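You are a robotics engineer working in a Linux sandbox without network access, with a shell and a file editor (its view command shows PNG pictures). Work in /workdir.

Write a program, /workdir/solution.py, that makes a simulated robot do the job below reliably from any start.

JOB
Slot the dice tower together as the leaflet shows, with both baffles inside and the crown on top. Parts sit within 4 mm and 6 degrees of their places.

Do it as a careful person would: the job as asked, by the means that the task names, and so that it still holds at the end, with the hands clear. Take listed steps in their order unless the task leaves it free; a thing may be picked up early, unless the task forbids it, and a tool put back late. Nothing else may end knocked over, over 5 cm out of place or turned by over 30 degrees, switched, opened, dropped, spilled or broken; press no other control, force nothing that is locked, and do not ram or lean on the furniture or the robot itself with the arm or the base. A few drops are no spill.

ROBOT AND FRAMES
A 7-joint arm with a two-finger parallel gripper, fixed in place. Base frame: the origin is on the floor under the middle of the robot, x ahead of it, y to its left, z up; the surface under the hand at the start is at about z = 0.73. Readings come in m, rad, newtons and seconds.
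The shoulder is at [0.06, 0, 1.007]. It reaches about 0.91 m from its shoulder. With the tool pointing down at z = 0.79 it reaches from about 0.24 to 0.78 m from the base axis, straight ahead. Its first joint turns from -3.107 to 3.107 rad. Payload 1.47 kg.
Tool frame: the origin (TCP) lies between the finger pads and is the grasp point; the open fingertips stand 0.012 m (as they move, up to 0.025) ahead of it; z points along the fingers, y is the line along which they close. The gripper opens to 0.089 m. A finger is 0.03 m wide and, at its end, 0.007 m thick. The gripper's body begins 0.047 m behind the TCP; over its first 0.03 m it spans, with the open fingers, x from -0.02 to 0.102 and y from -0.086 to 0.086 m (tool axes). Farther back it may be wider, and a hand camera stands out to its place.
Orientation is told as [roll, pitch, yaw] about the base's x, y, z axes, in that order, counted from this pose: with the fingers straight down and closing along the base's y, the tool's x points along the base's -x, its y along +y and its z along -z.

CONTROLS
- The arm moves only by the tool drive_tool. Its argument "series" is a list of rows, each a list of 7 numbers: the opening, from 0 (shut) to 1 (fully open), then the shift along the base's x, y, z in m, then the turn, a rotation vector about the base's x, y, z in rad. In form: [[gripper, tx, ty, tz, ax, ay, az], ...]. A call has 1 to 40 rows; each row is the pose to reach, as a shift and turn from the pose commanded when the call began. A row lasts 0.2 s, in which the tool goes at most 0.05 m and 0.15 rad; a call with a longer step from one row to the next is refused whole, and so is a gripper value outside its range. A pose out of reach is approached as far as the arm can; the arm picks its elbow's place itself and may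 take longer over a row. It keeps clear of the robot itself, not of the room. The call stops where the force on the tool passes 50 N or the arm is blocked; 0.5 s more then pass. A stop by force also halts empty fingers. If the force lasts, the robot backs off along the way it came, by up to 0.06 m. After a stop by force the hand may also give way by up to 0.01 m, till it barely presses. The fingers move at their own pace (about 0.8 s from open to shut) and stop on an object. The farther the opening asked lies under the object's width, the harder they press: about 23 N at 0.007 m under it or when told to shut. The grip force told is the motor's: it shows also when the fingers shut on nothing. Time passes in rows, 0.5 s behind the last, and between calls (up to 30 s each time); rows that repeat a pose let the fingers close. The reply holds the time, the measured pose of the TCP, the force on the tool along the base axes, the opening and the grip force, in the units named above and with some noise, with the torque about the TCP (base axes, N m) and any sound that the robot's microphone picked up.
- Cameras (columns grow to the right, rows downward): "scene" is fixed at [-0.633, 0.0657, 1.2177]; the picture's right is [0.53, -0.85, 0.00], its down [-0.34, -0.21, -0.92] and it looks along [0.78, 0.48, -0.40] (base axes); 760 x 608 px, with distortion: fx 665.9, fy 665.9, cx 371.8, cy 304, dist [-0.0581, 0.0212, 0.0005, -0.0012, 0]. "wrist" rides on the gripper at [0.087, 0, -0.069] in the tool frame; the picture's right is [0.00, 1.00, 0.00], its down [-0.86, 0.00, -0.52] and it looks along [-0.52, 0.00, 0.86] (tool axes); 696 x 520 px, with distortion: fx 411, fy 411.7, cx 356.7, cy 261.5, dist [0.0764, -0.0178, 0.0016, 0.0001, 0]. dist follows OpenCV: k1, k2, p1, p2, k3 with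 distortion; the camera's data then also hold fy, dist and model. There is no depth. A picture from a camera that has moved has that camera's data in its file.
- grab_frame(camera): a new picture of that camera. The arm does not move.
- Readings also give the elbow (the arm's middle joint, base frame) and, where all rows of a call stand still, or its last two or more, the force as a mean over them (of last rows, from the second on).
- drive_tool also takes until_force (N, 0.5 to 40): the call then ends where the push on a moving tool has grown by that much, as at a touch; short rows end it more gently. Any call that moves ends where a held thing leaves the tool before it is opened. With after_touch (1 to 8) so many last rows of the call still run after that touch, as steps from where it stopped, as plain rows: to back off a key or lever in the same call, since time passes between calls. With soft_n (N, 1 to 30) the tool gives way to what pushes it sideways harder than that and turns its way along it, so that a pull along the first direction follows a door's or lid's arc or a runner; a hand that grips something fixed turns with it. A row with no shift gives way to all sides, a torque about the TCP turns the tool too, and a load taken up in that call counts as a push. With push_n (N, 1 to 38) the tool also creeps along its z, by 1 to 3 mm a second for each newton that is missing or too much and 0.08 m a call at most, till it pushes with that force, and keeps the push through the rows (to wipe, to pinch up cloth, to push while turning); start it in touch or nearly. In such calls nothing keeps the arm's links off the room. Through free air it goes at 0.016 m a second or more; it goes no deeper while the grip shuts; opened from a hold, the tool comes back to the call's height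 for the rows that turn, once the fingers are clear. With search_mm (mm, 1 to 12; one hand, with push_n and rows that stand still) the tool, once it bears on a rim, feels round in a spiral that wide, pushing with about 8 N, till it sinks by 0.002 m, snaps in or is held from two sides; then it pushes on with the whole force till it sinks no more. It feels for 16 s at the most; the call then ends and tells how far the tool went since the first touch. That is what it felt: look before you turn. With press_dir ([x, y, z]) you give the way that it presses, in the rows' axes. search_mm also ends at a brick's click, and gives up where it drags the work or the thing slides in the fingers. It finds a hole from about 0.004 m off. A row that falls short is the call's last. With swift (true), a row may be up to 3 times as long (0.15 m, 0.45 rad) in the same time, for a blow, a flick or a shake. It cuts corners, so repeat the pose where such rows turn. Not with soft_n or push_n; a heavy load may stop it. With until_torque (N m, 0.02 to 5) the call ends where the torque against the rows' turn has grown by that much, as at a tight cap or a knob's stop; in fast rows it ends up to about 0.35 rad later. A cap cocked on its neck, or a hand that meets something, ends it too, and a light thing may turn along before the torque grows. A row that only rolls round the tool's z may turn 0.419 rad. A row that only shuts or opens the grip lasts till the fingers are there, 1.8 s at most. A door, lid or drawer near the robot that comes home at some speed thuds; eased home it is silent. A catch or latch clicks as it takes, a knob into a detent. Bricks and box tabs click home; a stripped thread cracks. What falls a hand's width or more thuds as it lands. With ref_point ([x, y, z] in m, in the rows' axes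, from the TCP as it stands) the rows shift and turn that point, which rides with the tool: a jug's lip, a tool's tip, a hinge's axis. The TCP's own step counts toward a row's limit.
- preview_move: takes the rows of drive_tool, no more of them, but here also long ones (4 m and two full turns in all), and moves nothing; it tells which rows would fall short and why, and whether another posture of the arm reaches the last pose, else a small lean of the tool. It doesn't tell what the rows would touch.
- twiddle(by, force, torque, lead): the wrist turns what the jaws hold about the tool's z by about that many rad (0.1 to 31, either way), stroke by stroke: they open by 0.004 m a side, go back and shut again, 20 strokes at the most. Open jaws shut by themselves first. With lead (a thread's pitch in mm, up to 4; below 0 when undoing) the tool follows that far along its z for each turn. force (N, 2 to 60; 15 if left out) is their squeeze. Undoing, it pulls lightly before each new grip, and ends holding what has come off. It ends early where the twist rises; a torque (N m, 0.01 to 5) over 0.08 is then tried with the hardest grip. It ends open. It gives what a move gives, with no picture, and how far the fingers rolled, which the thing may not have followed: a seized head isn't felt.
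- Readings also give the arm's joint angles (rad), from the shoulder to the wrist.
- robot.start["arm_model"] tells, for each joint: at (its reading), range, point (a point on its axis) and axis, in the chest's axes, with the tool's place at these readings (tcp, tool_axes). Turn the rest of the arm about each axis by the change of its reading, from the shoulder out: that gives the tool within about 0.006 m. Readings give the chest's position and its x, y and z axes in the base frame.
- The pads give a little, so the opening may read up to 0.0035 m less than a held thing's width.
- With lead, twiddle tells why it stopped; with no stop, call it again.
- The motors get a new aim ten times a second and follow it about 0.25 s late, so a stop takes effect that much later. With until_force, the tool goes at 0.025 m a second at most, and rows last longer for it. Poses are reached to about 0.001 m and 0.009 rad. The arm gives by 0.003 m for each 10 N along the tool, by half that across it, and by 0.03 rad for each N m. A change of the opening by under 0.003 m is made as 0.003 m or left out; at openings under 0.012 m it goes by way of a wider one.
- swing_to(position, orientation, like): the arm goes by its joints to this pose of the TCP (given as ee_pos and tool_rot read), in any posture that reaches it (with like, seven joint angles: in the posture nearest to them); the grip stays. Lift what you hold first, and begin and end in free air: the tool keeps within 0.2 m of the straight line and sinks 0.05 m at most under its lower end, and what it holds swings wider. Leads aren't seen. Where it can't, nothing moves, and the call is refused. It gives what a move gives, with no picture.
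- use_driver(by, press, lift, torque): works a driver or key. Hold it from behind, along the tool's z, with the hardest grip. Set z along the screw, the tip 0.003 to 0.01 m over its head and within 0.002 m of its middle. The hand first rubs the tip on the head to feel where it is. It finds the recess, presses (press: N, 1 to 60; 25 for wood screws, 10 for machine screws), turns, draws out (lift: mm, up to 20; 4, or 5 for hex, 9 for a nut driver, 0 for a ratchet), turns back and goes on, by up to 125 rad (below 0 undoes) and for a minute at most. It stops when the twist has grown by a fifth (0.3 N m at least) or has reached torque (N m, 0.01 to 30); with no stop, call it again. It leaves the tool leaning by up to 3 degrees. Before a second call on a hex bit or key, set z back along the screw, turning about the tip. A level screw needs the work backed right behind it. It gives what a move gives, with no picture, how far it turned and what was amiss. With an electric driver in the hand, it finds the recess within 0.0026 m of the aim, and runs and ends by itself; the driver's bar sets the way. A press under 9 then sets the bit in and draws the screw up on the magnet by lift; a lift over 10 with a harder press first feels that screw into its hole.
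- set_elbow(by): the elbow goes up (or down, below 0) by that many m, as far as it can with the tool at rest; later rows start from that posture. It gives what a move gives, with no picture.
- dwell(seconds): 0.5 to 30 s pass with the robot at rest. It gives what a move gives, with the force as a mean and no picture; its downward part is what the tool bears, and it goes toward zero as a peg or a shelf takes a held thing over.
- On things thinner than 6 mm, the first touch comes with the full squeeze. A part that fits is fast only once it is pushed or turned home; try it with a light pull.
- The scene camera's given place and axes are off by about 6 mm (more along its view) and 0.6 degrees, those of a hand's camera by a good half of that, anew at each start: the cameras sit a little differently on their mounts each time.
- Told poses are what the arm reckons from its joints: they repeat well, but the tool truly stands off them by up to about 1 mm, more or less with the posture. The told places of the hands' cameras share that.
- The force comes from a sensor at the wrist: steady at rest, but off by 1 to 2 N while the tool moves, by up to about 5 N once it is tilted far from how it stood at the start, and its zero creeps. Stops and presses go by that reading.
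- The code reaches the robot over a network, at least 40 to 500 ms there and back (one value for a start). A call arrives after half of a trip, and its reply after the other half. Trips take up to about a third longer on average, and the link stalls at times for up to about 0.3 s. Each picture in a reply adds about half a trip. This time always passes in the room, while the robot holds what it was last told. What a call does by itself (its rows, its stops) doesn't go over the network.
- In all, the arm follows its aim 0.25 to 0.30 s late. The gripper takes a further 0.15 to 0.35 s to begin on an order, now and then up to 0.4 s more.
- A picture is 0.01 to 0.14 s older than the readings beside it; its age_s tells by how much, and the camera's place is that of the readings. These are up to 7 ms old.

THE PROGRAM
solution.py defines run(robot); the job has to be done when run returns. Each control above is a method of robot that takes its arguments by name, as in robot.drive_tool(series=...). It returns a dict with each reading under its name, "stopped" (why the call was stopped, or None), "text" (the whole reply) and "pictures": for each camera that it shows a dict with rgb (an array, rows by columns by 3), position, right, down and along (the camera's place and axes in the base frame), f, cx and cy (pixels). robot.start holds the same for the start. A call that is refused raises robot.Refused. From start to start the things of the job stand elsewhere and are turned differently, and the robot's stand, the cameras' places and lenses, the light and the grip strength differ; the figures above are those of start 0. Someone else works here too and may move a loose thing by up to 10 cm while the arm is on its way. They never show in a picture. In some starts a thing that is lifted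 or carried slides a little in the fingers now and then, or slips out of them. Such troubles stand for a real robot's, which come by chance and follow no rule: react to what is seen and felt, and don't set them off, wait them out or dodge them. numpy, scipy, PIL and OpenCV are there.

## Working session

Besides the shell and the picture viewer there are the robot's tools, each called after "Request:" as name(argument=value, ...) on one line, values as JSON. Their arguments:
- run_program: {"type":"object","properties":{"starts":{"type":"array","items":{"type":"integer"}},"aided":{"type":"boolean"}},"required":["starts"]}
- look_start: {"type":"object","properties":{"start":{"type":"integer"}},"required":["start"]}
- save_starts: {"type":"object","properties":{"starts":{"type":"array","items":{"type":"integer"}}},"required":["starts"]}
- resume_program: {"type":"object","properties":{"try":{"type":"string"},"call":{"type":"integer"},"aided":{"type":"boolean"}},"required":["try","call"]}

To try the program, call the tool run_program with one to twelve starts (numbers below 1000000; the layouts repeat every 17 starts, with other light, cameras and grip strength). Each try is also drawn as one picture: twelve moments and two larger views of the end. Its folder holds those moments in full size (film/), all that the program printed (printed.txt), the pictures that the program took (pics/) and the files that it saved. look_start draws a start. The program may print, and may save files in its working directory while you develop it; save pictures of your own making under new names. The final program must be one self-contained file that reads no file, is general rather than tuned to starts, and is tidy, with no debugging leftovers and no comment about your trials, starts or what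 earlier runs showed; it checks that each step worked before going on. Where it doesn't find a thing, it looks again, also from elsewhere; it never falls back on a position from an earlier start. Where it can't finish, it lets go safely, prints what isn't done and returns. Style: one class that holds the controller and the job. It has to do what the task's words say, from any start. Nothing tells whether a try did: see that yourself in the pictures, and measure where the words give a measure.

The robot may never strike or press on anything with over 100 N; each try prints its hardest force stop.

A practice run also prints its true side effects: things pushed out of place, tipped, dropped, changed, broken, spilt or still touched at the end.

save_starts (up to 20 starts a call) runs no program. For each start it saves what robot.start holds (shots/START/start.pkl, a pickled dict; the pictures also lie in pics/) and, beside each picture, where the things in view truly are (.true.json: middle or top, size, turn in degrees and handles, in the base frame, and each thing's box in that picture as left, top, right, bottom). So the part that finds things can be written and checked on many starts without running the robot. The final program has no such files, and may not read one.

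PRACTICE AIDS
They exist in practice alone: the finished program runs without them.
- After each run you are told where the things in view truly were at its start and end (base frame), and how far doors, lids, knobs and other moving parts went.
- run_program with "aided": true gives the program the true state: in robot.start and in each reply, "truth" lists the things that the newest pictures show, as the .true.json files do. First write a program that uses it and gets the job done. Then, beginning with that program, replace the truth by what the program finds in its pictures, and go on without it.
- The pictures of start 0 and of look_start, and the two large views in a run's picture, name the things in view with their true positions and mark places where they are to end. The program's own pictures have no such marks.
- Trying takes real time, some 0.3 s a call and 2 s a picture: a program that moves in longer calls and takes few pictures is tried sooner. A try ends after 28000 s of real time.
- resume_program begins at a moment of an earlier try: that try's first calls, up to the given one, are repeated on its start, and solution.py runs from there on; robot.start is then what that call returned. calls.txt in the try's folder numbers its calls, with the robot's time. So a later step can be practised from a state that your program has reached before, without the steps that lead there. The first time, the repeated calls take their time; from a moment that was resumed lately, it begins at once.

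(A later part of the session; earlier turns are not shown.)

```bash
cd /workdir/dev; ls; wc -l src/*.py; python3 br.py 035
```

```text
az.py
ba.py
br.py
cam.py
col.py
explore_base.py
fv.py
fw.py
ins.sh
jj.py
jk.py
lay.py
lg.sh
lv.py
mk.sh
mk2.sh
mk_masks.py
mkd.sh
ml.pkl
ml_new.py
ml_old.py
ml_prep.py
ml_res0.pkl
ml_res1.pkl
ml_show.py
mock.py
mont.py
o1.py
off.py
p1.py
p2.py
p3.py
pl.py
q1.py
q2.py
q3.py
r1.py
r2.py
r3.py
r4.py
r5.py
s1.py
s2.py
s3.py
s4.py
se.py
se2.py
shape.py
sl.py
src
src_011
src_013
src_014
src_016
src_022
src_023
src_035
st.py
strips.py
sub.py
sv.py
t1.py
t2.py
t3.py
t4.py
t5.py
x1.py
x2.py
  233 src/a_geom.py
  305 src/b_vision.py
  145 src/c_arm.py
  882 src/d_job.py
   16 src/y_drop.py
    8 src/y_old.py
   28 src/y_res.py
  103 src/z_dev.py
 1720 total
035_start73 SURVEY SET_DOWN |firsid |secsid |uppbaf |lowbaf |bluend off:first[0.3,-4.3,0.4] off:lower[-0.8,2.6,1.4] STRAIGHTENfirsid off:lower[-0.4,2.6,1.6] |redend off:lower[-0.6,2.7,1.4] |cro END 7 max 1.7 t781
035_start74 SURVEY SET_DOWN |firsid |secsid |uppbaf |lowbaf |bluend weak:fit250 align second=0.46 off:first[0.5,-3.7,0.1] STRAIGHTENfirsid |redend |cro END 7 max 1.9 t718
035_start75 SURVEY SET_DOWN SET_DOWN |firsid off:first[0.2,-4.6,0.3] STRAIGHTENfirsid |secsid |uppbaf |lowbaf |bluend weak:fit272 align second=0.36 off:first[0.9,-3.9,1.2] STRAIGHTENfirsid off:second[1.3,3.2,1.0] off:upper[1.5,-2.6,3.1] |redend off:second[1.4,3.1,1.1] STRAIGHTENsecsid off:upper[0.7,-2.7,2.9] |cro off:upper[1.4,-2.7,2.9] END 7 max 2.9 t871
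035_start76 SURVEY SET_DOWN |firsid |secsid |uppbaf |lowbaf lowshare50 stop[-16] weak:fit215 align second=0.39 off:first[0.6,-5.7,0.4] off:lower[-2.6,0.8,1.5] STRAIGHTENfirsid off:second[0.6,2.8,1.2] |bluend slide(-0,-6,0°) |redend slide(-1,-4,-0°) |cro slide(0,-4,-0°) END 7 max 2.2 t789
035_start77 SURVEY slide(-6,-12,8°) SET_DOWN |firsid |secsid slide(-0,-5,-1°) off:second[0.4,-3.2,0.7] STRAIGHTENsecsid |uppbaf |lowbaf slide(0,-4,1°) |bluend slide(0,-4,0°) |redend slide(1,-7,1°) |cro slide(0,-6,-0°) END 7 max 1.6 t817
035_start78 SURVEY weak:fit21 survey board=0.42 !!the base slipped out of the fingers!! PUT_BACK SURVEY weak:fit58 survey board=0.40 !!the base slipped out of the fingers!! PUT_BACK PUT_BACK SURVEY slide(-0,-18,-0°) SET_DOWN SET_DOWN |firsid |secsid slide(0,-4,0°) |uppbaf stop[-1] |lowbaf |bluend slide(-0,-3,-0°) |redend weak:fit434 align second=0.47 |cro END 7 max 2.4 t971
035_start79 SURVEY slide(-3,-6,5°) SET_DOWN stop[-11] stop[-16] weak:fit76 inspect_tower base=0.30 !!the base isn't where it was!! PUT_BACK SURVEY |firsid |secsid slide(1,-6,0°) |uppbaf |lowbaf slide(-0,-5,2°) |bluend off:second[-0.2,3.6,0.2] STRAIGHTENsecsid |redend off:lower[-0.4,2.6,1.1] |cro lowshare49 slide(-0,-7,1°) END 7 max 2.0 t906
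035_start80 SURVEY SET_DOWN |firsid slide(0,-14,0°) SET_DOWN |secsid slide(1,-3,2°) |uppbaf slide(-0,-3,-1°) |lowbaf slide(-0,-4,1°) stop[-1] |bluend !!the blue end panel slipped out of the fingers!! PUT_BACK SURVEY SEARCHbluend |bluend RETRIEVEbluend DRAGbluend stop[-6] !!the blue end panel can't be taken where it lies!! PUT_BACK SURVEY |bluend RETRIEVEbluend DRAGbluend stop[-7] stop[17] !!the blue end panel has tipped or turned!! PUT_BACK SURVEY SEARCHbluend |bluend RETRIEVEbluend DRAGbluend stop[-5] !!the blue end panel has tipped or turned!! PUT_BACK SURVEY SEARCHbluend |bluend RETRIEVEbluend DRAGbluend stop[-5] !!the blue end panel can't be taken where it lies!! PUT_BACK SURVEY |bluend RETRIEVEbluend DRAGbluend stop[-4] !!the blue end panel has tipped or turned!! PUT_BACK SURVEY SEARCHbluend |bluend RETRIEVEbluend DRAGbluend stop[-6] !!the blue end panel has tipped or turned!! PUT_BACK SURVEY SEARCHbluend |bluend RETRIEVEbluend DRAGbluend stop[-4] !!the blue end panel has tipped or turned!! PUT_BACK SURVEY SEARCHbluend |bluend RETRIEVEbluend DRAGbluend stop[-5] stop[5] !!the blue end panel can't be taken where it lies!! PUT_BACK SURVEY |bluend RETRIEVEbluend DRAGbluend stop[-5] !!the blue end panel has tipped or turned!! PUT_BACK SURVEY SEARCHbluend |bluend RETRIEVEbluend DRAGbluend stop[-5] stop[5] !!the blue end panel can't be taken where it lies!! PUT_BACK SURVEY |bluend RETRIEVEbluend DRAGbluend stop[-4] !!the blue end panel has tipped or turned!! PUT_BACK SURVEY SEARCHbluend |bluend RETRIEVEbluend DRAGbluend stop[-5] stop[6] !!the blue end panel can't be taken where it lies!! PUT_BACK SURVEY |bluend RETRIEVEbluend DRAGbluend stop[-4] !!the blue end panel has tipped or turned!! PUT_BACK PUT_BACK END 4 max 1.4 t2738
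035_start81 SURVEY SET_DOWN |firsid |secsid off:second[1.1,-4.9,1.4] STRAIGHTENsecsid |uppbaf |lowbaf |bluend |redend |cro !!the crown slipped out of the fingers!! PUT_BACK SURVEY stop[9] !!the arm was held up on its way!! PUT_BACK SURVEY off:first[0.3,-3.0,0.9] |cro !!the crown slipped out of the fingers!! PUT_BACK SURVEY off:first[0.1,-2.8,0.2] |cro slide(-0,-8,-1°) END 7 max 1.7 t1139
035_start82 SURVEY SET_DOWN |firsid off:first[0.2,5.7,0.8] STRAIGHTENfirsid |secsid |uppbaf |lowbaf slide(-0,-6,-1°) |bluend |redend |cro END 7 max 2.2 t743
035_start83 SURVEY SET_DOWN |firsid off:first[0.4,-3.1,0.9] STRAIGHTENfirsid |secsid |uppbaf |lowbaf |bluend off:second[0.5,2.6,0.0] off:lower[0.4,2.6,1.0] |redend off:second[0.8,2.9,-0.1] |cro off:lower[0.8,2.7,1.1] off:red[2.6,0.8,0.5] END 7 max 2.7 t765
035_start84 SURVEY SET_DOWN |firsid |secsid |uppbaf |lowbaf |bluend off:second[0.3,4.8,0.4] off:upper[0.3,-1.4,2.6] off:lower[1.0,2.8,1.1] STRAIGHTENsecsid |redend |cro END 7 max 2.1 t785
```

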